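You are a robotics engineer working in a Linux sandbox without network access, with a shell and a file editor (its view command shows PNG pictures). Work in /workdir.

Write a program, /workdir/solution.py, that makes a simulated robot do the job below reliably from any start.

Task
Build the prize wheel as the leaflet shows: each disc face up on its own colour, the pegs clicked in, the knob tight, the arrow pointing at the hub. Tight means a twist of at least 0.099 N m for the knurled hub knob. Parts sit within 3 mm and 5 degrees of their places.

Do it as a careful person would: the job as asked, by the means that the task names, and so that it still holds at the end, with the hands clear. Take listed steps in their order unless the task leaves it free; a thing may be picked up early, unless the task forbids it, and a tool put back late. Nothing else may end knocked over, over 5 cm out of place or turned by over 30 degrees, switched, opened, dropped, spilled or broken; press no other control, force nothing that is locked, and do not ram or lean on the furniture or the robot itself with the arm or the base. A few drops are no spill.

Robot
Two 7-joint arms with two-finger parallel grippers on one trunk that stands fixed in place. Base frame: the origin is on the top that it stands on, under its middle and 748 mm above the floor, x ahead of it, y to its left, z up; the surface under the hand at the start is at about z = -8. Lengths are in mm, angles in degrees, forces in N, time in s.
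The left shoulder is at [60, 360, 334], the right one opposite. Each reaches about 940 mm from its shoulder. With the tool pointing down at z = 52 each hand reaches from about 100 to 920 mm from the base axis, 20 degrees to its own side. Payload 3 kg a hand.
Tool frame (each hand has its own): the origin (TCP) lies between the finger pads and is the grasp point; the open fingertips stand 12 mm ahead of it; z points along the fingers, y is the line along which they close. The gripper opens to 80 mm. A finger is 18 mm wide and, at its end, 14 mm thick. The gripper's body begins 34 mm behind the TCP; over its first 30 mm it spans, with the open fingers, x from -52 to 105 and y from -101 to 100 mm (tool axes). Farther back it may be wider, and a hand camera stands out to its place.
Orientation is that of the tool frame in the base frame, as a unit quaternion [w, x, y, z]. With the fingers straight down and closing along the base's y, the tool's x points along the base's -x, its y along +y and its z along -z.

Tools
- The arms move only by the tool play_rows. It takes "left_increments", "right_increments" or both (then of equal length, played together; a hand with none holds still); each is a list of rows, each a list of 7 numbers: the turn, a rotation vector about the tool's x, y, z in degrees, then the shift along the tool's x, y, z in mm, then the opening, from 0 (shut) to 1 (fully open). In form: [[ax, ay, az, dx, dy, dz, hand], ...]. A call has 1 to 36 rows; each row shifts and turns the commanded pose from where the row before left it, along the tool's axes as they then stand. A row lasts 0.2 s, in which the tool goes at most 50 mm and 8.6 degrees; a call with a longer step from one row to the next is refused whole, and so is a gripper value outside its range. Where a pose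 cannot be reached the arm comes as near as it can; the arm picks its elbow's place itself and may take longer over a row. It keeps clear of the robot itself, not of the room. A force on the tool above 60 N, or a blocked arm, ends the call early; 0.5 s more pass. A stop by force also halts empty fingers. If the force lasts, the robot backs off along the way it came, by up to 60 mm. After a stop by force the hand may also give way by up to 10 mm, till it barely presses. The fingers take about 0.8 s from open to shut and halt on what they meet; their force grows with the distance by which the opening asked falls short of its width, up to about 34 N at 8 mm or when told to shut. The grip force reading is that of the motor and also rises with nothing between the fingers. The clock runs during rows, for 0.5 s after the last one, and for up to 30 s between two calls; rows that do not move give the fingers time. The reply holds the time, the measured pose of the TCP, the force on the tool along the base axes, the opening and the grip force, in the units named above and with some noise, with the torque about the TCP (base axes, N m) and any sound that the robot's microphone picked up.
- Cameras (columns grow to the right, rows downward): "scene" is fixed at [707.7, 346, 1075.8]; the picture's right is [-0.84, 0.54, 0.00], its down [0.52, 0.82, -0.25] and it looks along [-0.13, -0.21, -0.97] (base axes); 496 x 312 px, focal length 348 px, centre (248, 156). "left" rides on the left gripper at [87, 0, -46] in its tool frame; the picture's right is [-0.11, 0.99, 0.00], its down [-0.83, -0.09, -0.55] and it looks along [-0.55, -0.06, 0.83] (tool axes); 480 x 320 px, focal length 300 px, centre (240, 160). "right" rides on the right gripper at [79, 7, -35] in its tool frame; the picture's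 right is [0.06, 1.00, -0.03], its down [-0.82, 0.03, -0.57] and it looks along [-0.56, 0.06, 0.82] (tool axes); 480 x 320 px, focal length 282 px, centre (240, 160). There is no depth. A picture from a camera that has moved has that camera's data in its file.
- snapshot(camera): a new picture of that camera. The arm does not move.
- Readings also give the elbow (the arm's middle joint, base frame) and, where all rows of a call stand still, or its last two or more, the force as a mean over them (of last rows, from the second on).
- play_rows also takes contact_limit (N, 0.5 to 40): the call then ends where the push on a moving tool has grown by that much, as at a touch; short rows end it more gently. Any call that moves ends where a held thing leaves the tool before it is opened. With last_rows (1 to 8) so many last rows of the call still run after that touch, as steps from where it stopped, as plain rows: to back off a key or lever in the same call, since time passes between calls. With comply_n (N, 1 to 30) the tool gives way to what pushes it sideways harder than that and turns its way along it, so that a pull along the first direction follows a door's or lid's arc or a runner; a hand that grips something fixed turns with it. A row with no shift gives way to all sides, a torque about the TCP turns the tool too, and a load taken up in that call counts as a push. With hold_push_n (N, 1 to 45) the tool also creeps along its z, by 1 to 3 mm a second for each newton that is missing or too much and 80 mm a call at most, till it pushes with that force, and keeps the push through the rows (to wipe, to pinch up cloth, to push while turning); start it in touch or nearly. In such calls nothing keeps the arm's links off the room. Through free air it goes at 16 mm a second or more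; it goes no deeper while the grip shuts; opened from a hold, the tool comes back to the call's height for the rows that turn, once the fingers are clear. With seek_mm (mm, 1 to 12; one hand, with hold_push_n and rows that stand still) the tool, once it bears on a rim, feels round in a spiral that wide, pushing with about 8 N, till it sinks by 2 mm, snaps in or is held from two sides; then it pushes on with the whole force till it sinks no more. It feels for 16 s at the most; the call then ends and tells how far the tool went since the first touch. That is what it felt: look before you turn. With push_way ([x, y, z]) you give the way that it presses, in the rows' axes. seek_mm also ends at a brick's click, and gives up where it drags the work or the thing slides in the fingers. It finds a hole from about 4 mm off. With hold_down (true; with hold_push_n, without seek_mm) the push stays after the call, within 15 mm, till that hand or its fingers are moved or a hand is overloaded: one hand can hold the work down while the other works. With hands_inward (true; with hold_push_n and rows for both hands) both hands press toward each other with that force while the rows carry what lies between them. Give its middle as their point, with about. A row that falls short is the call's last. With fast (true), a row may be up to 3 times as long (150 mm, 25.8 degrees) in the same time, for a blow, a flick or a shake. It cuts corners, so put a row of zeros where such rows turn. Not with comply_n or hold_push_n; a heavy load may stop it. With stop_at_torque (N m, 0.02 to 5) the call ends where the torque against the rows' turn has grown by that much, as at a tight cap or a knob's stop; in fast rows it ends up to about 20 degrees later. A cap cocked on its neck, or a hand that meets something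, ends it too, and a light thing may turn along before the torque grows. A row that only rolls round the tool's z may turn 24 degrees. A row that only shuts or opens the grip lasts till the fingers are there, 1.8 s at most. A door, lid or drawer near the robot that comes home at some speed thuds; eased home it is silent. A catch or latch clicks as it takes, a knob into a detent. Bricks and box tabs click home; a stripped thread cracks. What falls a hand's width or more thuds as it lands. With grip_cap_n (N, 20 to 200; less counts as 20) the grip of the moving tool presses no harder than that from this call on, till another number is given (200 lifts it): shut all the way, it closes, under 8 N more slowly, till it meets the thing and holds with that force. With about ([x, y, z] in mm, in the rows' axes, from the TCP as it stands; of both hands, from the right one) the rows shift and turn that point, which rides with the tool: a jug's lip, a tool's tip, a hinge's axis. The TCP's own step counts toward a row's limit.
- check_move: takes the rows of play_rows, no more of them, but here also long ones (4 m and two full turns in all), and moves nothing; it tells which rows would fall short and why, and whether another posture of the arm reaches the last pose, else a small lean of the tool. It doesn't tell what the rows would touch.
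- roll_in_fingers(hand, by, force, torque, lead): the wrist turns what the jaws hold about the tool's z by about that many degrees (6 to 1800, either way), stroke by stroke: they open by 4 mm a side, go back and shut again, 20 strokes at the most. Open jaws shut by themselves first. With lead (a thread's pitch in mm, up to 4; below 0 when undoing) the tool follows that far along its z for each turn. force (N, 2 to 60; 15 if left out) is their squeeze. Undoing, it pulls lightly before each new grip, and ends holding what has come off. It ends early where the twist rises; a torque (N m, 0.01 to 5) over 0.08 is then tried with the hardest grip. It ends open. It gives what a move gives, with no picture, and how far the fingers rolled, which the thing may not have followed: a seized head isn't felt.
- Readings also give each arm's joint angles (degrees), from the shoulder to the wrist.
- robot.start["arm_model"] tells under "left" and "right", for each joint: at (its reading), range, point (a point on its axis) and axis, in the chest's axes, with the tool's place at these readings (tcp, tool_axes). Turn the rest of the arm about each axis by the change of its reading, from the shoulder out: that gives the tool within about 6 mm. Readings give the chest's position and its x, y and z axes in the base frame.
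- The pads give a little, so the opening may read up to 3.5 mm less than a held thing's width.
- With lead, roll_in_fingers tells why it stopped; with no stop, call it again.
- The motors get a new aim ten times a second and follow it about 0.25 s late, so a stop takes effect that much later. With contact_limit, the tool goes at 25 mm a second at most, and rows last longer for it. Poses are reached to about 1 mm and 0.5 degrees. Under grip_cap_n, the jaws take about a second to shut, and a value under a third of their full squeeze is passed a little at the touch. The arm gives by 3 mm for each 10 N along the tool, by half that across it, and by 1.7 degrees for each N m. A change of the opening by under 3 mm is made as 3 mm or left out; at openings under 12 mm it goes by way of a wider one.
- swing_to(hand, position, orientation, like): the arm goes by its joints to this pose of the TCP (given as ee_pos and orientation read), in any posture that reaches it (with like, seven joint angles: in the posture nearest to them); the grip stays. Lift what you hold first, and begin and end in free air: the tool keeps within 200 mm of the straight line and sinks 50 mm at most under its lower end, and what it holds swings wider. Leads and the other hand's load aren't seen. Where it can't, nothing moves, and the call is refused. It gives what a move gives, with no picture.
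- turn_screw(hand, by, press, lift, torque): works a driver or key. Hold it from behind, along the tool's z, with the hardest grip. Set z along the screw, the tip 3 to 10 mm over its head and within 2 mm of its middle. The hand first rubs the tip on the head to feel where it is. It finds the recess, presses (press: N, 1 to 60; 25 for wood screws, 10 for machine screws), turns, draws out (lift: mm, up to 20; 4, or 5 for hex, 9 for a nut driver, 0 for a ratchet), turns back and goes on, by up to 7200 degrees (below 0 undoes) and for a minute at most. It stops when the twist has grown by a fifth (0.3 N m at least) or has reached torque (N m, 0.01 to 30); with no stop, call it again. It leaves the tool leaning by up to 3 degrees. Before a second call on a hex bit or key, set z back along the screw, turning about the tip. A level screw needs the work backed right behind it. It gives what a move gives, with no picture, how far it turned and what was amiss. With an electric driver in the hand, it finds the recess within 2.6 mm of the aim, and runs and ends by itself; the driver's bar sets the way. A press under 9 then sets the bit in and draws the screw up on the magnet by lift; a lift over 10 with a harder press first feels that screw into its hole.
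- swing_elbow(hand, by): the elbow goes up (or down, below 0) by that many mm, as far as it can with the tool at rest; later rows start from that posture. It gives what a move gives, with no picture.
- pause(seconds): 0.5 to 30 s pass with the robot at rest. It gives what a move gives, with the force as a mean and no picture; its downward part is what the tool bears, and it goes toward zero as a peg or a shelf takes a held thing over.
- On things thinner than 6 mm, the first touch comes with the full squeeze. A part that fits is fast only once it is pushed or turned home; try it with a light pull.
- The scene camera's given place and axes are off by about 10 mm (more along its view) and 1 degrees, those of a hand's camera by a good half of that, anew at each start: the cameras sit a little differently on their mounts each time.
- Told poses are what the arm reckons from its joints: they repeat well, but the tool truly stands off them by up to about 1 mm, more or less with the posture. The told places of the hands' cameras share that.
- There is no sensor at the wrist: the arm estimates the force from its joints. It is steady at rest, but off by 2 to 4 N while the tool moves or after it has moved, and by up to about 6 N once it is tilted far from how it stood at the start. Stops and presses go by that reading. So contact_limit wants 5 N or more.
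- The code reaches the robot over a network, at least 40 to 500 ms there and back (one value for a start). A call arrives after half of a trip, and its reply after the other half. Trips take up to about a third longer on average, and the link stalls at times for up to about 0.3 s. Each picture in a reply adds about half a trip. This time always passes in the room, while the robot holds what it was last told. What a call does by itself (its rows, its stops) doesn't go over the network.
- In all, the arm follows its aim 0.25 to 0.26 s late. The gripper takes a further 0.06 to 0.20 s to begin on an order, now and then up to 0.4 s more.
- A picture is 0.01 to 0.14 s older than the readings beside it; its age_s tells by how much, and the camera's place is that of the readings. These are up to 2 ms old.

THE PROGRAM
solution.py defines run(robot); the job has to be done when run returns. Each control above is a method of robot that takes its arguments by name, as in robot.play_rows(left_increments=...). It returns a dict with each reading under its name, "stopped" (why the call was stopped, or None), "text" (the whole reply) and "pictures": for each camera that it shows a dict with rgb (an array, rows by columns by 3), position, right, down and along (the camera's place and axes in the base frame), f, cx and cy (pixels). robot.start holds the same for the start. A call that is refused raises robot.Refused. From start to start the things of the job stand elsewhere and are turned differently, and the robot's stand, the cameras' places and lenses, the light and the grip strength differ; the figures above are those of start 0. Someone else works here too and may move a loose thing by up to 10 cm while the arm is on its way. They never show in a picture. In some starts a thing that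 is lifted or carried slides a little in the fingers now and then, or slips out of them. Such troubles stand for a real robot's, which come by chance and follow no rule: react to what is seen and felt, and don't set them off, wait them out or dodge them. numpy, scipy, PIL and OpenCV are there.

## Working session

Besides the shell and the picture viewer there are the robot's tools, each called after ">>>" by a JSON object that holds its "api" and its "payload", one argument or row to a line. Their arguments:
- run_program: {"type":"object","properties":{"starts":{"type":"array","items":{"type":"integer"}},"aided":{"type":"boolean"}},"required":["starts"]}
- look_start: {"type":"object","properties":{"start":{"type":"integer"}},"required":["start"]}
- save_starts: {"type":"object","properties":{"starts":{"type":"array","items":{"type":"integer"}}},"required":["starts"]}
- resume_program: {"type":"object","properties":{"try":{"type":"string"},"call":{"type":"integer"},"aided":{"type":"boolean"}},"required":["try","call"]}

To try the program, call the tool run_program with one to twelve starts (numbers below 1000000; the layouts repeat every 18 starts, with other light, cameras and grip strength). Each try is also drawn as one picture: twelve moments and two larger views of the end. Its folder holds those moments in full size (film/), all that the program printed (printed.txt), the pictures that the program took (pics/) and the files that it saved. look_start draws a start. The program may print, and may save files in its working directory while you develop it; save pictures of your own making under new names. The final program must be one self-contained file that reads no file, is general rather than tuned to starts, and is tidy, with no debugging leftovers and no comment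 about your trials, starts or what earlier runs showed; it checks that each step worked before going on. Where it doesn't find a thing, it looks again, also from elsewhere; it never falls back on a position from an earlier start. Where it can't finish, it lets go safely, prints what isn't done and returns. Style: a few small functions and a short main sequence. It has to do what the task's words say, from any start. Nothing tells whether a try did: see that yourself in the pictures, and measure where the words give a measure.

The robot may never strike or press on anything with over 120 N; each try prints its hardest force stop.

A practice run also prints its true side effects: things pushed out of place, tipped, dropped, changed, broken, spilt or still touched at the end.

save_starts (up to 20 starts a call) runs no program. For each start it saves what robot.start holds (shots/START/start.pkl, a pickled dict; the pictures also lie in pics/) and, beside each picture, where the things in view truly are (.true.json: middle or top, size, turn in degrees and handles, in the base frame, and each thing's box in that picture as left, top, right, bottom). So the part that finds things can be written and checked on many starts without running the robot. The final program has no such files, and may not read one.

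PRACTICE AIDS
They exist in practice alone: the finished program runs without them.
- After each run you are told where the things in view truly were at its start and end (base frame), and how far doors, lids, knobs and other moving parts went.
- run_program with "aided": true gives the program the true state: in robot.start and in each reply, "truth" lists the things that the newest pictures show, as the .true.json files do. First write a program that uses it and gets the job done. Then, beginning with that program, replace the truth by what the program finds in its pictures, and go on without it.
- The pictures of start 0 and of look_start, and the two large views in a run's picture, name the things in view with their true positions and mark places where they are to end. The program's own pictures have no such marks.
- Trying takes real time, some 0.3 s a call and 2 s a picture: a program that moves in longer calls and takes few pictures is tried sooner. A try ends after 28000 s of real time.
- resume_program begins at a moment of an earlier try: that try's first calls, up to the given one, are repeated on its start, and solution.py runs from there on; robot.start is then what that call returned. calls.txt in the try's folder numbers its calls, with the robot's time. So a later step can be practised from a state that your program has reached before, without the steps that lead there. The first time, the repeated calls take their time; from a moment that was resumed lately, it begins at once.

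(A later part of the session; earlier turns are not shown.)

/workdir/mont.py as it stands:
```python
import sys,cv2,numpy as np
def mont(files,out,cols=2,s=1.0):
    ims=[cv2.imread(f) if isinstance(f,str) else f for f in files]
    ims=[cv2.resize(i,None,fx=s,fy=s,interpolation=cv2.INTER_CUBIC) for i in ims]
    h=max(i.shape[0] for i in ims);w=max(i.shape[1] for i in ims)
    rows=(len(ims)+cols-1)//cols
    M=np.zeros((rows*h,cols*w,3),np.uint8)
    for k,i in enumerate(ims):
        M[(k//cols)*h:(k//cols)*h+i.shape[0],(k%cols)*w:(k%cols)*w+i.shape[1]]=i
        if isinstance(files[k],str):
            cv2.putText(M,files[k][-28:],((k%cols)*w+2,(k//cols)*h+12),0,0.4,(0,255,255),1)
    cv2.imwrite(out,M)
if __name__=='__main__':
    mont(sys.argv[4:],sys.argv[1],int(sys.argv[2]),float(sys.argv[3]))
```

>>> {"api": "run_program", "payload": {
  "starts": [5,6,7,8,9,10,11,12,13,14,15,16],
  "aided": true
}}

```text
start 5: the program crashed; ended at 0 s after 1 calls; force stops 0; side effects: none; picture: runs/010_start5/film.png
truly, at the start (base frame, mm): prize wheel stand middle [465.0, 71.0, 25.0], turned 77.0 degrees; nylon bearing middle [667.0, -10.0, -4.0], turned -112.0 degrees; six-colour prize wheel middle [452.0, -234.0, 19.0], turned 177.0 degrees; red prize disc middle [526.0, 353.0, 9.0], turned -89.0 degrees; yellow prize disc middle [424.0, 337.0, 9.0], turned -72.0 degrees; green prize disc middle [411.0, 252.0, 9.0], turned -37.0 degrees; orange prize disc middle [384.0, 488.0, -2.0], turned 62.0 degrees; blue prize disc middle [479.0, 297.0, 9.0], turned 2.0 degrees; purple prize disc middle [472.0, 423.0, 9.0], turned -27.0 degrees; pointer post middle [625.0, -269.0, 36.0], turned 76.0 degrees; arrow pointer middle [568.0, 559.0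, -4.0], turned 156.0 degrees; rim peg middle [588.0, 289.0, 20.0], turned 100.0 degrees; rim peg middle [599.0, 331.0, 7.0], turned 106.0 degrees; rim peg middle [585.0, 378.0, 18.0], turned 123.0 degrees; rim peg middle [633.0, 271.0, 18.0], turned -2.0 degrees; rim peg middle [700.0, 271.0, -4.0], turned -77.0 degrees
truly, at the end (base frame, mm): prize wheel stand middle [465.0, 71.0, 25.0], turned 77.0 degrees; nylon bearing middle [667.0, -10.0, -4.0], turned -112.0 degrees; six-colour prize wheel middle [452.0, -234.0, 19.0], turned 177.0 degrees; red prize disc middle [526.0, 353.0, 9.0], turned -89.0 degrees; yellow prize disc middle [424.0, 337.0, 9.0], turned -72.0 degrees; green prize disc middle [411.0, 252.0, 9.0], turned -37.0 degrees; orange prize disc middle [384.0, 488.0, -2.0], turned 62.0 degrees; blue prize disc middle [479.0, 297.0, 9.0], turned 2.0 degrees; purple prize disc middle [472.0, 423.0, 9.0], turned -27.0 degrees; pointer post middle [625.0, -269.0, 36.0], turned 76.0 degrees; arrow pointer middle [568.0, 559.0, -4.0], turned 156.0 degrees; rim peg middle [588.0, 289.0, 20.0], turned 100.0 degrees; rim peg middle [599.0, 331.0, 7.0], turned 106.0 degrees; rim peg middle [585.0, 378.0, 18.0], turned 123.0 degrees; rim peg middle [633.0, 271.0, 18.0], turned -2.0 degrees; rim peg middle [700.0, 271.0, -4.0], turned -77.0 degrees
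Traceback (most recent call last):
  File "solution.py", line 265, in run
    look(R,[540,0,0],380,'stand'); note(R.truth)
    ~~~~^^^^^^^^^^^^^^^^^^^^^^^^^
  File "solution.py", line 253, in look
    s.travel(G); snap2(s,tag)
    ~~~~~~~~^^^
  File "solution.py", line 243, in travel
    r=s.play([x[0] for x in rows[i:i+36]],fast=True)
  File "solution.py", line 193, in play
    return s.call('play_rows',tag,**{s.side+'_increments':[[float(x) for x in r]+[s.opening/80] for r in rows]},**k)
           ~~~~~~^^^^^^^^^^^^^^^^^^^^^^^^^^^^^^^^^^^^^^^^^^^^^^^^^^^^^^^^^^^^^^^^^^^^^^^^^^^^^^^^^^^^^^^^^^^^^^^^^^^
  File "solution.py", line 187, in call
    r=getattr(s.robot,name)(**k); s.read(r)
Refused: 1.00125 is not a number from 0 to 1

start 6: the program ran to its end; ended at 46 s after 41 calls; force stops 0; side effects: none; picture: runs/010_start6/film.png
truly, at the start (base frame, mm): prize wheel stand middle [445.0, 131.0, 33.0], turned -95.0 degrees; nylon bearing middle [684.0, 29.0, 3.0], turned -61.0 degrees; six-colour prize wheel middle [515.0, -205.0, 26.0], turned -46.0 degrees; red prize disc middle [334.0, 380.0, 12.0], turned 41.0 degrees; yellow prize disc middle [385.0, 309.0, 16.0], turned 149.0 degrees; green prize disc middle [493.0, 421.0, 16.0], turned 109.0 degrees; orange prize disc middle [336.0, 485.0, 11.0], turned 175.0 degrees; blue prize disc middle [467.0, 308.0, 16.0], turned 2.0 degrees; purple prize disc middle [464.0, 484.0, 16.0], turned -84.0 degrees; pointer post middle [673.0, -270.0, 44.0], turned 100.0 degrees; arrow pointer middle [618.0, 512.0, 14.0], turned -62.0 degrees; rim peg middle [532.0, 312.0, 14.0], turned 150.0 degrees; rim peg middle [564.0, 334.0, 25.0], turned 174.0 degrees; rim peg middle [576.0, 416.0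, 14.0], turned -162.0 degrees; rim peg middle [616.0, 294.0, 14.0], turned 139.0 degrees; rim peg middle [612.0, 347.0, 26.0], turned -14.0 degrees
truly, at the end (base frame, mm): prize wheel stand middle [445.0, 131.0, 33.0], turned -95.0 degrees; nylon bearing middle [684.0, 29.0, 3.0], turned -61.0 degrees; six-colour prize wheel middle [515.0, -205.0, 26.0], turned -46.0 degrees; orange prize disc middle [336.0, 485.0, 11.0], turned 175.0 degrees; purple prize disc middle [464.0, 484.0, 16.0], turned -84.0 degrees; pointer post middle [673.0, -270.0, 44.0], turned 100.0 degrees; arrow pointer middle [618.0, 512.0, 14.0], turned -62.0 degrees; rim peg middle [532.0, 312.0, 14.0], turned 150.0 degrees; rim peg middle [576.0, 416.0, 14.0], turned -162.0 degrees; rim peg middle [616.0, 294.0, 14.0], turned 139.0 degrees; rim peg middle [659.0, 405.0, 3.0], turned -19.0 degrees; knurled hub knob middle [662.0, -213.0, 17.0], turned -8.0 degrees; wheel parts board middle [497.0, 398.0, 8.0], turned 87.0 degrees; red station plug middle [417.0, 569.0, 3.0], turned -104.0 degrees; yellow station plug middle [408.0, 599.0, 3.0], turned 93.0 degrees; purple station plug middle [388.0, 620.0, 3.0], turned 105.0 degrees

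start 7: the program ran to its end; ended at 56 s after 40 calls; force stops 0; side effects: none; picture: runs/010_start7/film.png
truly, at the start (base frame, mm): prize wheel stand middle [475.0, 27.0, 36.0], turned 83.0 degrees; nylon bearing middle [654.0, -231.0, 17.0], turned 113.0 degrees; six-colour prize wheel middle [463.0, -303.0, 29.0], turned -30.0 degrees; red prize disc middle [365.0, 312.0, 7.0], turned 111.0 degrees; yellow prize disc middle [582.0, 384.0, 18.0], turned -125.0 degrees; green prize disc middle [469.0, 194.0, 18.0], turned 130.0 degrees; orange prize disc middle [415.0, 434.0, 13.0], turned 149.0 degrees; blue prize disc middle [519.0, 248.0, 18.0], turned -90.0 degrees; purple prize disc middle [513.0, 308.0, 18.0], turned -102.0 degrees; pointer post middle [618.0, -388.0, 47.0], turned -118.0 degrees; arrow pointer middle [728.0, 372.0, 17.0], turned 129.0 degrees; rim peg middle [614.0, 171.0, 5.0], turned -102.0 degrees; rim peg middle [572.0, 226.0, 17.0], turned 153.0 degrees; rim peg middle [657.0, 279.0, 17.0], turned 129.0 degrees; rim peg middle [658.0, 165.0, 10.0], turned -36.0 degrees; rim peg middle [721.0, 257.0, 17.0], turned -161.0 degrees
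truly, at the end (base frame, mm): prize wheel stand middle [475.0, 27.0, 36.0], turned 83.0 degrees; nylon bearing middle [654.0, -231.0, 17.0], turned 113.0 degrees; six-colour prize wheel middle [463.0, -303.0, 29.0], turned -30.0 degrees; green prize disc middle [469.0, 194.0, 18.0], turned 130.0 degrees; orange prize disc middle [415.0, 434.0, 13.0], turned 149.0 degrees; blue prize disc middle [519.0, 248.0, 18.0], turned -90.0 degrees; pointer post middle [618.0, -388.0, 47.0], turned -118.0 degrees; arrow pointer middle [728.0, 372.0, 17.0], turned 129.0 degrees; rim peg middle [614.0, 171.0, 5.0], turned -102.0 degrees; rim peg middle [572.0, 226.0, 17.0], turned 153.0 degrees; rim peg middle [657.0, 279.0, 17.0], turned 129.0 degrees; rim peg middle [658.0, 165.0, 10.0], turned -36.0 degrees; rim peg middle [721.0, 257.0, 17.0], turned -161.0 degrees; rim peg middle [714.0, 310.0, 17.0], turned 103.0 degrees; knurled hub knob middle [642.0, -328.0, 19.0], turned -175.0 degrees; wheel parts board middle [576.0, 300.0, 10.0], turned 85.0 degrees
unreachable [ 464.86213032 -309.71423192  148.41256299]

start 8: the program crashed; ended at 0 s after 1 calls; force stops 0; side effects: none; picture: runs/010_start8/film.png
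truly, at the start (base frame, mm): prize wheel stand middle [530.0, 57.0, 35.0], turned 85.0 degrees; nylon bearing middle [631.0, -199.0, 14.0], turned -14.0 degrees; six-colour prize wheel middle [465.0, -234.0, 27.0], turned 145.0 degrees; red prize disc middle [366.0, 385.0, 10.0], turned -40.0 degrees; yellow prize disc middle [522.0, 328.0, 16.0], turned -147.0 degrees; green prize disc middle [354.0, 206.0, 3.0], turned 64.0 degrees; orange prize disc middle [378.0, 463.0, 11.0], turned -122.0 degrees; blue prize disc middle [490.0, 238.0, 16.0], turned -137.0 degrees; purple prize disc middle [512.0, 434.0, 16.0], turned -19.0 degrees; pointer post middle [618.0, -351.0, 47.0], turned 65.0 degrees; arrow pointer middle [593.0, 450.0, 14.0], turned 105.0 degrees; rim peg middle [635.0, 185.0, 1.0], turned 72.0 degrees; rim peg middle [555.0, 274.0, 14.0], turned 130.0 degrees; rim peg middle [619.0, 322.0, 14.0], turned -154.0 degrees; rim peg middle [652.0, 251.0, 26.0], turned -125.0 degrees; rim peg middle [701.0, 249.0, 14.0], turned 131.0 degrees
truly, at the end (base frame, mm): prize wheel stand middle [530.0, 57.0, 35.0], turned 85.0 degrees; nylon bearing middle [631.0, -199.0, 14.0], turned -14.0 degrees; six-colour prize wheel middle [465.0, -234.0, 27.0], turned 145.0 degrees; red prize disc middle [366.0, 385.0, 10.0], turned -40.0 degrees; yellow prize disc middle [522.0, 328.0, 16.0], turned -147.0 degrees; green prize disc middle [354.0, 206.0, 3.0], turned 64.0 degrees; orange prize disc middle [378.0, 463.0, 11.0], turned -122.0 degrees; blue prize disc middle [490.0, 238.0, 16.0], turned -137.0 degrees; purple prize disc middle [512.0, 434.0, 16.0], turned -19.0 degrees; pointer post middle [618.0, -351.0, 47.0], turned 65.0 degrees; arrow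 pointer middle [593.0, 450.0, 14.0], turned 105.0 degrees; rim peg middle [635.0, 185.0, 1.0], turned 72.0 degrees; rim peg middle [555.0, 274.0, 14.0], turned 130.0 degrees; rim peg middle [619.0, 322.0, 14.0], turned -154.0 degrees; rim peg middle [652.0, 251.0, 26.0], turned -125.0 degrees; rim peg middle [701.0, 249.0, 14.0], turned 131.0 degrees
Traceback (most recent call last):
  File "solution.py", line 265, in run
    look(R,[540,0,0],380,'stand'); note(R.truth)
    ~~~~^^^^^^^^^^^^^^^^^^^^^^^^^
  File "solution.py", line 253, in look
    s.travel(G); snap2(s,tag)
    ~~~~~~~~^^^
  File "solution.py", line 243, in travel
    r=s.play([x[0] for x in rows[i:i+36]],fast=True)
  File "solution.py", line 193, in play
    return s.call('play_rows',tag,**{s.side+'_increments':[[float(x) for x in r]+[s.opening/80] for r in rows]},**k)
           ~~~~~~^^^^^^^^^^^^^^^^^^^^^^^^^^^^^^^^^^^^^^^^^^^^^^^^^^^^^^^^^^^^^^^^^^^^^^^^^^^^^^^^^^^^^^^^^^^^^^^^^^^
  File "solution.py", line 187, in call
    r=getattr(s.robot,name)(**k); s.read(r)
Refused: 1.00125 is not a number from 0 to 1

start 9: the program ran to its end; ended at 60 s after 40 calls; force stops 0; side effects: none; picture: runs/010_start9/film.png
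truly, at the start (base frame, mm): prize wheel stand middle [525.0, 63.0, 28.0], turned 71.0 degrees; nylon bearing middle [593.0, -189.0, 10.0], turned -74.0 degrees; six-colour prize wheel middle [450.0, -188.0, 21.0], turned -19.0 degrees; red prize disc middle [492.0, 341.0, 11.0], turned -90.0 degrees; yellow prize disc middle [510.0, 451.0, 11.0], turned -11.0 degrees; green prize disc middle [443.0, 246.0, 11.0], turned -21.0 degrees; orange prize disc middle [388.0, 420.0, 11.0], turned 161.0 degrees; blue prize disc middle [427.0, 335.0, 11.0], turned -135.0 degrees; purple prize disc middle [508.0, 247.0, 11.0], turned 9.0 degrees; pointer post middle [541.0, -348.0, 39.0], turned -54.0 degrees; arrow pointer middle [260.0, 348.0, -2.0], turned 42.0 degrees; rim peg middle [605.0, 214.0, -2.0], turned -39.0 degrees; rim peg middle [631.0, 312.0, 10.0], turned 81.0 degrees; rim peg middle [574.0, 395.0, 20.0], turned 169.0 degrees; rim peg middle [703.0, 246.0, -2.0], turned 115.0 degrees; rim peg middle [714.0, 302.0, -2.0], turned -85.0 degrees
truly, at the end (base frame, mm): prize wheel stand middle [525.0, 63.0, 28.0], turned 71.0 degrees; nylon bearing middle [593.0, -189.0, 10.0], turned -74.0 degrees; six-colour prize wheel middle [450.0, -188.0, 21.0], turned -19.0 degrees; red prize disc middle [492.0, 341.0, 11.0], turned -90.0 degrees; yellow prize disc middle [510.0, 451.0, 11.0], turned -11.0 degrees; green prize disc middle [443.0, 246.0, 11.0], turned -21.0 degrees; orange prize disc middle [388.0, 420.0, 11.0], turned 161.0 degrees; blue prize disc middle [427.0, 335.0, 11.0], turned -135.0 degrees; purple prize disc middle [508.0, 247.0, 11.0], turned 9.0 degrees; pointer post middle [541.0, -348.0, 39.0], turned -54.0 degrees; arrow pointer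 middle [260.0, 348.0, -2.0], turned 42.0 degrees; rim peg middle [631.0, 312.0, 10.0], turned 81.0 degrees; rim peg middle [574.0, 395.0, 20.0], turned 169.0 degrees; rim peg middle [703.0, 246.0, -2.0], turned 115.0 degrees; rim peg middle [714.0, 302.0, -2.0], turned -85.0 degrees; rim peg middle [627.0, 439.0, 10.0], turned -165.0 degrees
unreachable [257.14668788 356.39997589  90.87576642]

start 10: the program ran to its end; ended at 52 s after 41 calls; force stops 0; side effects: none; picture: runs/010_start10/film.png
truly, at the start (base frame, mm): prize wheel stand middle [425.0, 25.0, 28.0], turned 90.0 degrees; six-colour prize wheel middle [423.0, -260.0, 21.0], turned 166.0 degrees; red prize disc middle [273.0, 377.0, -1.0], turned 154.0 degrees; yellow prize disc middle [444.0, 268.0, 11.0], turned -22.0 degrees; green prize disc middle [447.0, 345.0, 11.0], turned -170.0 degrees; orange prize disc middle [361.0, 254.0, 11.0], turned -13.0 degrees; blue prize disc middle [470.0, 482.0, 8.0], turned -104.0 degrees; purple prize disc middle [385.0, 404.0, 11.0], turned 11.0 degrees; pointer post middle [578.0, -333.0, 38.0], turned 18.0 degrees; arrow pointer middle [515.0, 411.0, 9.0], turned -143.0 degrees; rim peg middle [511.0, 261.0, 9.0], turned -141.0 degrees; rim peg middle [537.0, 313.0, 20.0], turned -72.0 degrees; rim peg middle [566.0, 381.0, 20.0], turned 92.0 degrees; rim peg middle [599.0, 298.0, 9.0], turned 93.0 degrees; rim peg middle [585.0, 336.0, 9.0], turned 164.0 degrees; rim peg middle [597.0, 410.0, 9.0], turned -175.0 degrees
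truly, at the end (base frame, mm): prize wheel stand middle [425.0, 25.0, 28.0], turned 90.0 degrees; nylon bearing middle [559.0, -182.0, 9.0], turned 42.0 degrees; six-colour prize wheel middle [423.0, -260.0, 21.0], turned 166.0 degrees; red prize disc middle [273.0, 377.0, -1.0], turned 154.0 degrees; yellow prize disc middle [444.0, 268.0, 11.0], turned -22.0 degrees; green prize disc middle [447.0, 345.0, 11.0], turned -170.0 degrees; orange prize disc middle [361.0, 254.0, 11.0], turned -13.0 degrees; blue prize disc middle [470.0, 482.0, 8.0], turned -104.0 degrees; pointer post middle [578.0, -333.0, 38.0], turned 18.0 degrees; arrow pointer middle [515.0, 411.0, 9.0], turned -143.0 degrees; rim peg middle [511.0, 261.0, 9.0], turned -141.0 degrees; rim peg middle [537.0, 313.0, 20.0], turned -72.0 degrees; rim peg middle [566.0, 381.0, 20.0], turned 92.0 degrees; rim peg middle [599.0, 298.0, 9.0], turned 93.0 degrees; rim peg middle [585.0, 336.0, 9.0], turned 164.0 degrees; rim peg middle [597.0, 410.0, 9.0], turned -175.0 degrees

start 11: the program ran to its end; ended at 46 s after 40 calls; force stops 0; side effects: none; picture: runs/010_start11/film.png
truly, at the start (base frame, mm): prize wheel stand middle [522.0, 20.0, 31.0], turned 92.0 degrees; nylon bearing middle [721.0, -185.0, 11.0], turned -76.0 degrees; six-colour prize wheel middle [508.0, -258.0, 23.0], turned -30.0 degrees; red prize disc middle [332.0, 324.0, 0.0], turned -120.0 degrees; yellow prize disc middle [433.0, 231.0, 13.0], turned -135.0 degrees; green prize disc middle [460.0, 421.0, 13.0], turned -151.0 degrees; orange prize disc middle [354.0, 438.0, 11.0], turned -20.0 degrees; blue prize disc middle [503.0, 255.0, 13.0], turned -149.0 degrees; purple prize disc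 middle [483.0, 343.0, 13.0], turned 180.0 degrees; pointer post middle [680.0, -337.0, 43.0], turned -160.0 degrees; arrow pointer middle [624.0, 539.0, -2.0], turned 10.0 degrees; rim peg middle [536.0, 190.0, -2.0], turned 22.0 degrees; rim peg middle [601.0, 263.0, 11.0], turned 100.0 degrees; rim peg middle [629.0, 356.0, 11.0], turned -3.0 degrees; rim peg middle [685.0, 181.0, -2.0], turned -97.0 degrees; rim peg middle [635.0, 277.0, 22.0], turned -75.0 degrees
truly, at the end (base frame, mm): prize wheel stand middle [522.0, 20.0, 31.0], turned 92.0 degrees; nylon bearing middle [721.0, -185.0, 11.0], turned -76.0 degrees; six-colour prize wheel middle [508.0, -258.0, 23.0], turned -30.0 degrees; red prize disc middle [332.0, 324.0, 0.0], turned -120.0 degrees; yellow prize disc middle [433.0, 231.0, 13.0], turned -135.0 degrees; green prize disc middle [460.0, 421.0, 13.0], turned -151.0 degrees; orange prize disc middle [354.0, 438.0, 11.0], turned -20.0 degrees; blue prize disc middle [503.0, 255.0, 13.0], turned -149.0 degrees; purple prize disc middle [483.0, 343.0, 13.0], turned 180.0 degrees; pointer post middle [680.0, -337.0, 43.0], turned -160.0 degrees; arrow pointer middle [624.0, 539.0, -2.0], turned 10.0 degrees; rim peg middle [536.0, 190.0, -2.0], turned 22.0 degrees; rim peg middle [601.0, 263.0, 11.0], turned 100.0 degrees; rim peg middle [629.0, 356.0, 11.0], turned -3.0 degrees; rim peg middle [685.0, 181.0, -2.0], turned -97.0 degrees; rim peg middle [635.0, 277.0, 22.0], turned -75.0 degrees
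unreachable [ 518.37572777 -268.50956576  138.82310341]

start 12: the program ran to its end; ended at 65 s after 40 calls; force stops 0; side effects: none; picture: runs/010_start12/film.png
truly, at the start (base frame, mm): prize wheel stand middle [472.0, 20.0, 31.0], turned 74.0 degrees; nylon bearing middle [561.0, -207.0, 13.0], turned 102.0 degrees; six-colour prize wheel middle [426.0, -292.0, 24.0], turned 36.0 degrees; red prize disc middle [352.0, 271.0, 15.0], turned -168.0 degrees; yellow prize disc middle [446.0, 416.0, 15.0], turned 51.0 degrees; green prize disc middle [365.0, 346.0, 15.0], turned -30.0 degrees; orange prize disc middle [370.0, 408.0, 15.0], turned -126.0 degrees; blue prize disc middle [473.0, 323.0, 15.0], turned 81.0 degrees; purple prize disc middle [441.0, 257.0, 15.0], turned 7.0 degrees; pointer post middle [601.0, -328.0, 42.0], turned 28.0 degrees; arrow pointer middle [548.0, 432.0, 13.0], turned 131.0 degrees; rim peg middle [577.0, 172.0, 2.0], turned -25.0 degrees; rim peg middle [512.0, 268.0, 13.0], turned 56.0 degrees; rim peg middle [569.0, 370.0, 13.0], turned 129.0 degrees; rim peg middle [653.0, 152.0, 2.0], turned 145.0 degrees; rim peg middle [618.0, 277.0, 13.0], turned -128.0 degrees
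truly, at the end (base frame, mm): prize wheel stand middle [472.0, 20.0, 31.0], turned 74.0 degrees; nylon bearing middle [561.0, -207.0, 13.0], turned 102.0 degrees; six-colour prize wheel middle [426.0, -292.0, 24.0], turned 36.0 degrees; red prize disc middle [352.0, 271.0, 15.0], turned -168.0 degrees; yellow prize disc middle [446.0, 416.0, 15.0], turned 51.0 degrees; blue prize disc middle [473.0, 323.0, 15.0], turned 81.0 degrees; purple prize disc middle [441.0, 257.0, 15.0], turned 7.0 degrees; pointer post middle [601.0, -328.0, 42.0], turned 28.0 degrees; arrow pointer middle [548.0, 432.0, 13.0], turned 131.0 degrees; rim peg middle [577.0, 172.0, 2.0], turned -25.0 degrees; rim peg middle [512.0, 268.0, 13.0], turned 56.0 degrees; rim peg middle [569.0, 370.0, 13.0], turned 129.0 degrees; rim peg middle [653.0, 152.0, 2.0], turned 145.0 degrees; rim peg middle [618.0, 277.0, 13.0], turned -128.0 degrees; rim peg middle [667.0, 339.0, 2.0], turned 122.0 degrees; knurled hub knob middle [565.0, -280.0, 16.0], turned -178.0 degrees
unreachable [ 428.95049302 -304.45688307  134.92341438]

start 13: the program ran to its end; ended at 59 s after 41 calls; force stops 0; side effects: none; picture: runs/010_start13/film.png
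truly, at the start (base frame, mm): prize wheel stand middle [486.0, 77.0, 28.0], turned 76.0 degrees; nylon bearing middle [672.0, -53.0, -3.0], turned 29.0 degrees; six-colour prize wheel middle [462.0, -256.0, 20.0], turned -28.0 degrees; red prize disc middle [393.0, 282.0, 10.0], turned -140.0 degrees; yellow prize disc middle [478.0, 466.0, 10.0], turned 22.0 degrees; green prize disc middle [406.0, 370.0, 10.0], turned 70.0 degrees; orange prize disc middle [388.0, 447.0, 10.0], turned 62.0 degrees; blue prize disc middle [511.0, 287.0, 10.0], turned -126.0 degrees; purple prize disc middle [480.0, 396.0, 10.0], turned -76.0 degrees; pointer post middle [624.0, -326.0, 39.0], turned -90.0 degrees; arrow pointer middle [636.0, 535.0, -3.0], turned -25.0 degrees; rim peg middle [548.0, 213.0, -3.0], turned 120.0 degrees; rim peg middle [591.0, 344.0, 19.0], turned 151.0 degrees; rim peg middle [575.0, 394.0, 19.0], turned 149.0 degrees; rim peg middle [665.0, 161.0, -3.0], turned -38.0 degrees; rim peg middle [631.0, 339.0, 9.0], turned 45.0 degrees
truly, at the end (base frame, mm): prize wheel stand middle [486.0, 77.0, 28.0], turned 76.0 degrees; nylon bearing middle [672.0, -53.0, -3.0], turned 29.0 degrees; six-colour prize wheel middle [462.0, -256.0, 20.0], turned -28.0 degrees; red prize disc middle [393.0, 282.0, 10.0], turned -140.0 degrees; yellow prize disc middle [478.0, 466.0, 10.0], turned 22.0 degrees; green prize disc middle [406.0, 370.0, 10.0], turned 70.0 degrees; orange prize disc middle [388.0, 447.0, 10.0], turned 62.0 degrees; blue prize disc middle [511.0, 287.0, 10.0], turned -126.0 degrees; purple prize disc middle [480.0, 396.0, 10.0], turned -76.0 degrees; pointer post middle [624.0, -326.0, 39.0], turned -90.0 degrees; arrow pointer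 middle [636.0, 535.0, -3.0], turned -25.0 degrees; rim peg middle [706.0, 358.0, -3.0], turned -61.0 degrees; knurled hub knob middle [633.0, -211.0, 11.0], turned 132.0 degrees; wheel parts board middle [533.0, 369.0, 2.0], turned 87.0 degrees; blue station plug middle [417.0, -431.0, -3.0], turned -94.0 degrees; green station plug middle [420.0, -396.0, -3.0], turned -94.0 degrees

start 14: the program ran to its end; ended at 49 s after 41 calls; force stops 0; side effects: none; picture: runs/010_start14/film.png
truly, at the start (base frame, mm): prize wheel stand middle [488.0, 36.0, 37.0], turned 79.0 degrees; nylon bearing middle [628.0, -220.0, 18.0], turned -22.0 degrees; six-colour prize wheel middle [477.0, -269.0, 30.0], turned -10.0 degrees; red prize disc middle [539.0, 280.0, 19.0], turned 40.0 degrees; yellow prize disc middle [437.0, 217.0, 19.0], turned -123.0 degrees; green prize disc middle [437.0, 313.0, 19.0], turned -64.0 degrees; orange prize disc middle [356.0, 414.0, 7.0], turned -15.0 degrees; blue prize disc middle [546.0, 438.0, 14.0], turned -139.0 degrees; purple prize disc middle [499.0, 219.0, 19.0], turned -99.0 degrees; pointer post middle [628.0, -365.0, 48.0], turned -54.0 degrees; arrow pointer middle [692.0, 408.0, 18.0], turned -106.0 degrees; rim peg middle [592.0, 234.0, 18.0], turned 139.0 degrees; rim peg middle [622.0, 273.0, 29.0], turned -162.0 degrees; rim peg middle [617.0, 302.0, 29.0], turned 45.0 degrees; rim peg middle [699.0, 180.0, 18.0], turned 101.0 degrees; rim peg middle [722.0, 266.0, 18.0], turned -65.0 degrees
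truly, at the end (base frame, mm): prize wheel stand middle [488.0, 36.0, 37.0], turned 79.0 degrees; nylon bearing middle [628.0, -220.0, 18.0], turned -22.0 degrees; six-colour prize wheel middle [477.0, -269.0, 30.0], turned -10.0 degrees; red prize disc middle [539.0, 280.0, 19.0], turned 40.0 degrees; yellow prize disc middle [437.0, 217.0, 19.0], turned -123.0 degrees; green prize disc middle [437.0, 313.0, 19.0], turned -64.0 degrees; orange prize disc middle [356.0, 414.0, 7.0], turned -15.0 degrees; blue prize disc middle [546.0, 438.0, 14.0], turned -139.0 degrees; purple prize disc middle [499.0, 219.0, 19.0], turned -99.0 degrees; pointer post middle [628.0, -365.0, 48.0], turned -54.0 degrees; arrow pointer middle [692.0, 408.0, 18.0], turned -106.0 degrees; rim peg middle [592.0, 234.0, 18.0], turned 139.0 degrees; rim peg middle [617.0, 302.0, 29.0], turned 45.0 degrees; rim peg middle [699.0, 180.0, 18.0], turned 101.0 degrees; rim peg middle [722.0, 266.0, 18.0], turned -65.0 degrees; rim peg middle [656.0, 333.0, 18.0], turned 81.0 degrees

start 15: the program crashed; ended at 0 s after 1 calls; force stops 0; side effects: none; picture: runs/010_start15/film.png
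truly, at the start (base frame, mm): prize wheel stand middle [479.0, 70.0, 35.0], turned 83.0 degrees; nylon bearing middle [645.0, -116.0, 16.0], turned 87.0 degrees; six-colour prize wheel middle [460.0, -197.0, 28.0], turned -31.0 degrees; red prize disc middle [405.0, 410.0, 17.0], turned 9.0 degrees; yellow prize disc middle [489.0, 241.0, 17.0], turned -76.0 degrees; green prize disc middle [394.0, 334.0, 17.0], turned -151.0 degrees; orange prize disc middle [398.0, 497.0, 5.0], turned -41.0 degrees; blue prize disc middle [514.0, 321.0, 17.0], turned 112.0 degrees; purple prize disc middle [515.0, 448.0, 17.0], turned -33.0 degrees; pointer post middle [622.0, -280.0, 47.0], turned 19.0 degrees; arrow pointer middle [618.0, 539.0, 4.0], turned -119.0 degrees; rim peg middle [538.0, 246.0, 16.0], turned -176.0 degrees; rim peg middle [654.0, 282.0, 16.0], turned 124.0 degrees; rim peg middle [587.0, 357.0, 27.0], turned -35.0 degrees; rim peg middle [667.0, 194.0, 4.0], turned 175.0 degrees; rim peg middle [694.0, 312.0, 16.0], turned -46.0 degrees
truly, at the end (base frame, mm): prize wheel stand middle [479.0, 70.0, 35.0], turned 83.0 degrees; nylon bearing middle [645.0, -116.0, 16.0], turned 87.0 degrees; six-colour prize wheel middle [460.0, -197.0, 28.0], turned -31.0 degrees; red prize disc middle [405.0, 410.0, 17.0], turned 9.0 degrees; yellow prize disc middle [489.0, 241.0, 17.0], turned -76.0 degrees; green prize disc middle [394.0, 334.0, 17.0], turned -151.0 degrees; orange prize disc middle [398.0, 497.0, 5.0], turned -41.0 degrees; blue prize disc middle [514.0, 321.0, 17.0], turned 112.0 degrees; purple prize disc middle [515.0, 448.0, 17.0], turned -33.0 degrees; pointer post middle [622.0, -280.0, 47.0], turned 19.0 degrees; arrow pointer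 middle [618.0, 539.0, 4.0], turned -119.0 degrees; rim peg middle [538.0, 246.0, 16.0], turned -176.0 degrees; rim peg middle [654.0, 282.0, 16.0], turned 124.0 degrees; rim peg middle [587.0, 357.0, 27.0], turned -35.0 degrees; rim peg middle [667.0, 194.0, 4.0], turned 175.0 degrees; rim peg middle [694.0, 312.0, 16.0], turned -46.0 degrees
Traceback (most recent call last):
  File "solution.py", line 265, in run
    look(R,[540,0,0],380,'stand'); note(R.truth)
    ~~~~^^^^^^^^^^^^^^^^^^^^^^^^^
  File "solution.py", line 253, in look
    s.travel(G); snap2(s,tag)
    ~~~~~~~~^^^
  File "solution.py", line 243, in travel
    r=s.play([x[0] for x in rows[i:i+36]],fast=True)
  File "solution.py", line 193, in play
    return s.call('play_rows',tag,**{s.side+'_increments':[[float(x) for x in r]+[s.opening/80] for r in rows]},**k)
           ~~~~~~^^^^^^^^^^^^^^^^^^^^^^^^^^^^^^^^^^^^^^^^^^^^^^^^^^^^^^^^^^^^^^^^^^^^^^^^^^^^^^^^^^^^^^^^^^^^^^^^^^^
  File "solution.py", line 187, in call
    r=getattr(s.robot,name)(**k); s.read(r)
Refused: 1.00125 is not a number from 0 to 1

start 16: the program ran to its end; ended at 51 s after 41 calls; force stops 0; side effects: none; picture: runs/010_start16/film.png
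truly, at the start (base frame, mm): prize wheel stand middle [486.0, 58.0, 33.0], turned 100.0 degrees; nylon bearing middle [651.0, -159.0, 13.0], turned 12.0 degrees; six-colour prize wheel middle [500.0, -235.0, 25.0], turned -36.0 degrees; red prize disc middle [426.0, 430.0, 15.0], turned 29.0 degrees; yellow prize disc middle [476.0, 328.0, 15.0], turned 49.0 degrees; green prize disc middle [390.0, 247.0, 15.0], turned -94.0 degrees; orange prize disc middle [273.0, 434.0, 2.0], turned -78.0 degrees; blue prize disc middle [349.0, 397.0, 15.0], turned 94.0 degrees; purple prize disc middle [462.0, 247.0, 15.0], turned 82.0 degrees; pointer post middle [672.0, -312.0, 45.0], turned 144.0 degrees; arrow pointer middle [501.0, 570.0, 1.0], turned 3.0 degrees; rim peg middle [526.0, 240.0, 13.0], turned 124.0 degrees; rim peg middle [612.0, 306.0, 13.0], turned -132.0 degrees; rim peg middle [559.0, 419.0, 13.0], turned 89.0 degrees; rim peg middle [628.0, 238.0, 0.0], turned -94.0 degrees; rim peg middle [650.0, 347.0, 13.0], turned 86.0 degrees
truly, at the end (base frame, mm): prize wheel stand middle [486.0, 58.0, 33.0], turned 100.0 degrees; nylon bearing middle [651.0, -159.0, 13.0], turned 12.0 degrees; six-colour prize wheel middle [500.0, -235.0, 25.0], turned -36.0 degrees; red prize disc middle [426.0, 430.0, 15.0], turned 29.0 degrees; yellow prize disc middle [476.0, 328.0, 15.0], turned 49.0 degrees; green prize disc middle [390.0, 247.0, 15.0], turned -94.0 degrees; orange prize disc middle [273.0, 434.0, 2.0], turned -78.0 degrees; purple prize disc middle [462.0, 247.0, 15.0], turned 82.0 degrees; pointer post middle [672.0, -312.0, 45.0], turned 144.0 degrees; arrow pointer middle [501.0, 570.0, 1.0], turned 3.0 degrees; rim peg middle [526.0, 240.0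, 13.0], turned 124.0 degrees; rim peg middle [612.0, 306.0, 13.0], turned -132.0 degrees; rim peg middle [559.0, 419.0, 13.0], turned 89.0 degrees; rim peg middle [628.0, 238.0, 0.0], turned -94.0 degrees; rim peg middle [650.0, 347.0, 13.0], turned 86.0 degrees; rim peg middle [636.0, 386.0, 13.0], turned 180.0 degrees
```

```bash
cd /workdir; ls -la --time-style=full-iso runs/010*/printed.txt | awk '{print $7}' | cut -c1-8 | xargs; python3 mont.py v/a.png 4 1 runs/009*/my_013*.png runs/010*/my_013*.png; python3 mont.py v/b.png 4 1 runs/009*/my_001*.png runs/010*/my_001*.png
```

```text
19:19:14 19:20:27 19:19:58 19:19:49 19:19:49 19:19:11 19:19:13 19:18:35 19:18:39 19:18:59 19:18:34 19:20:42
```

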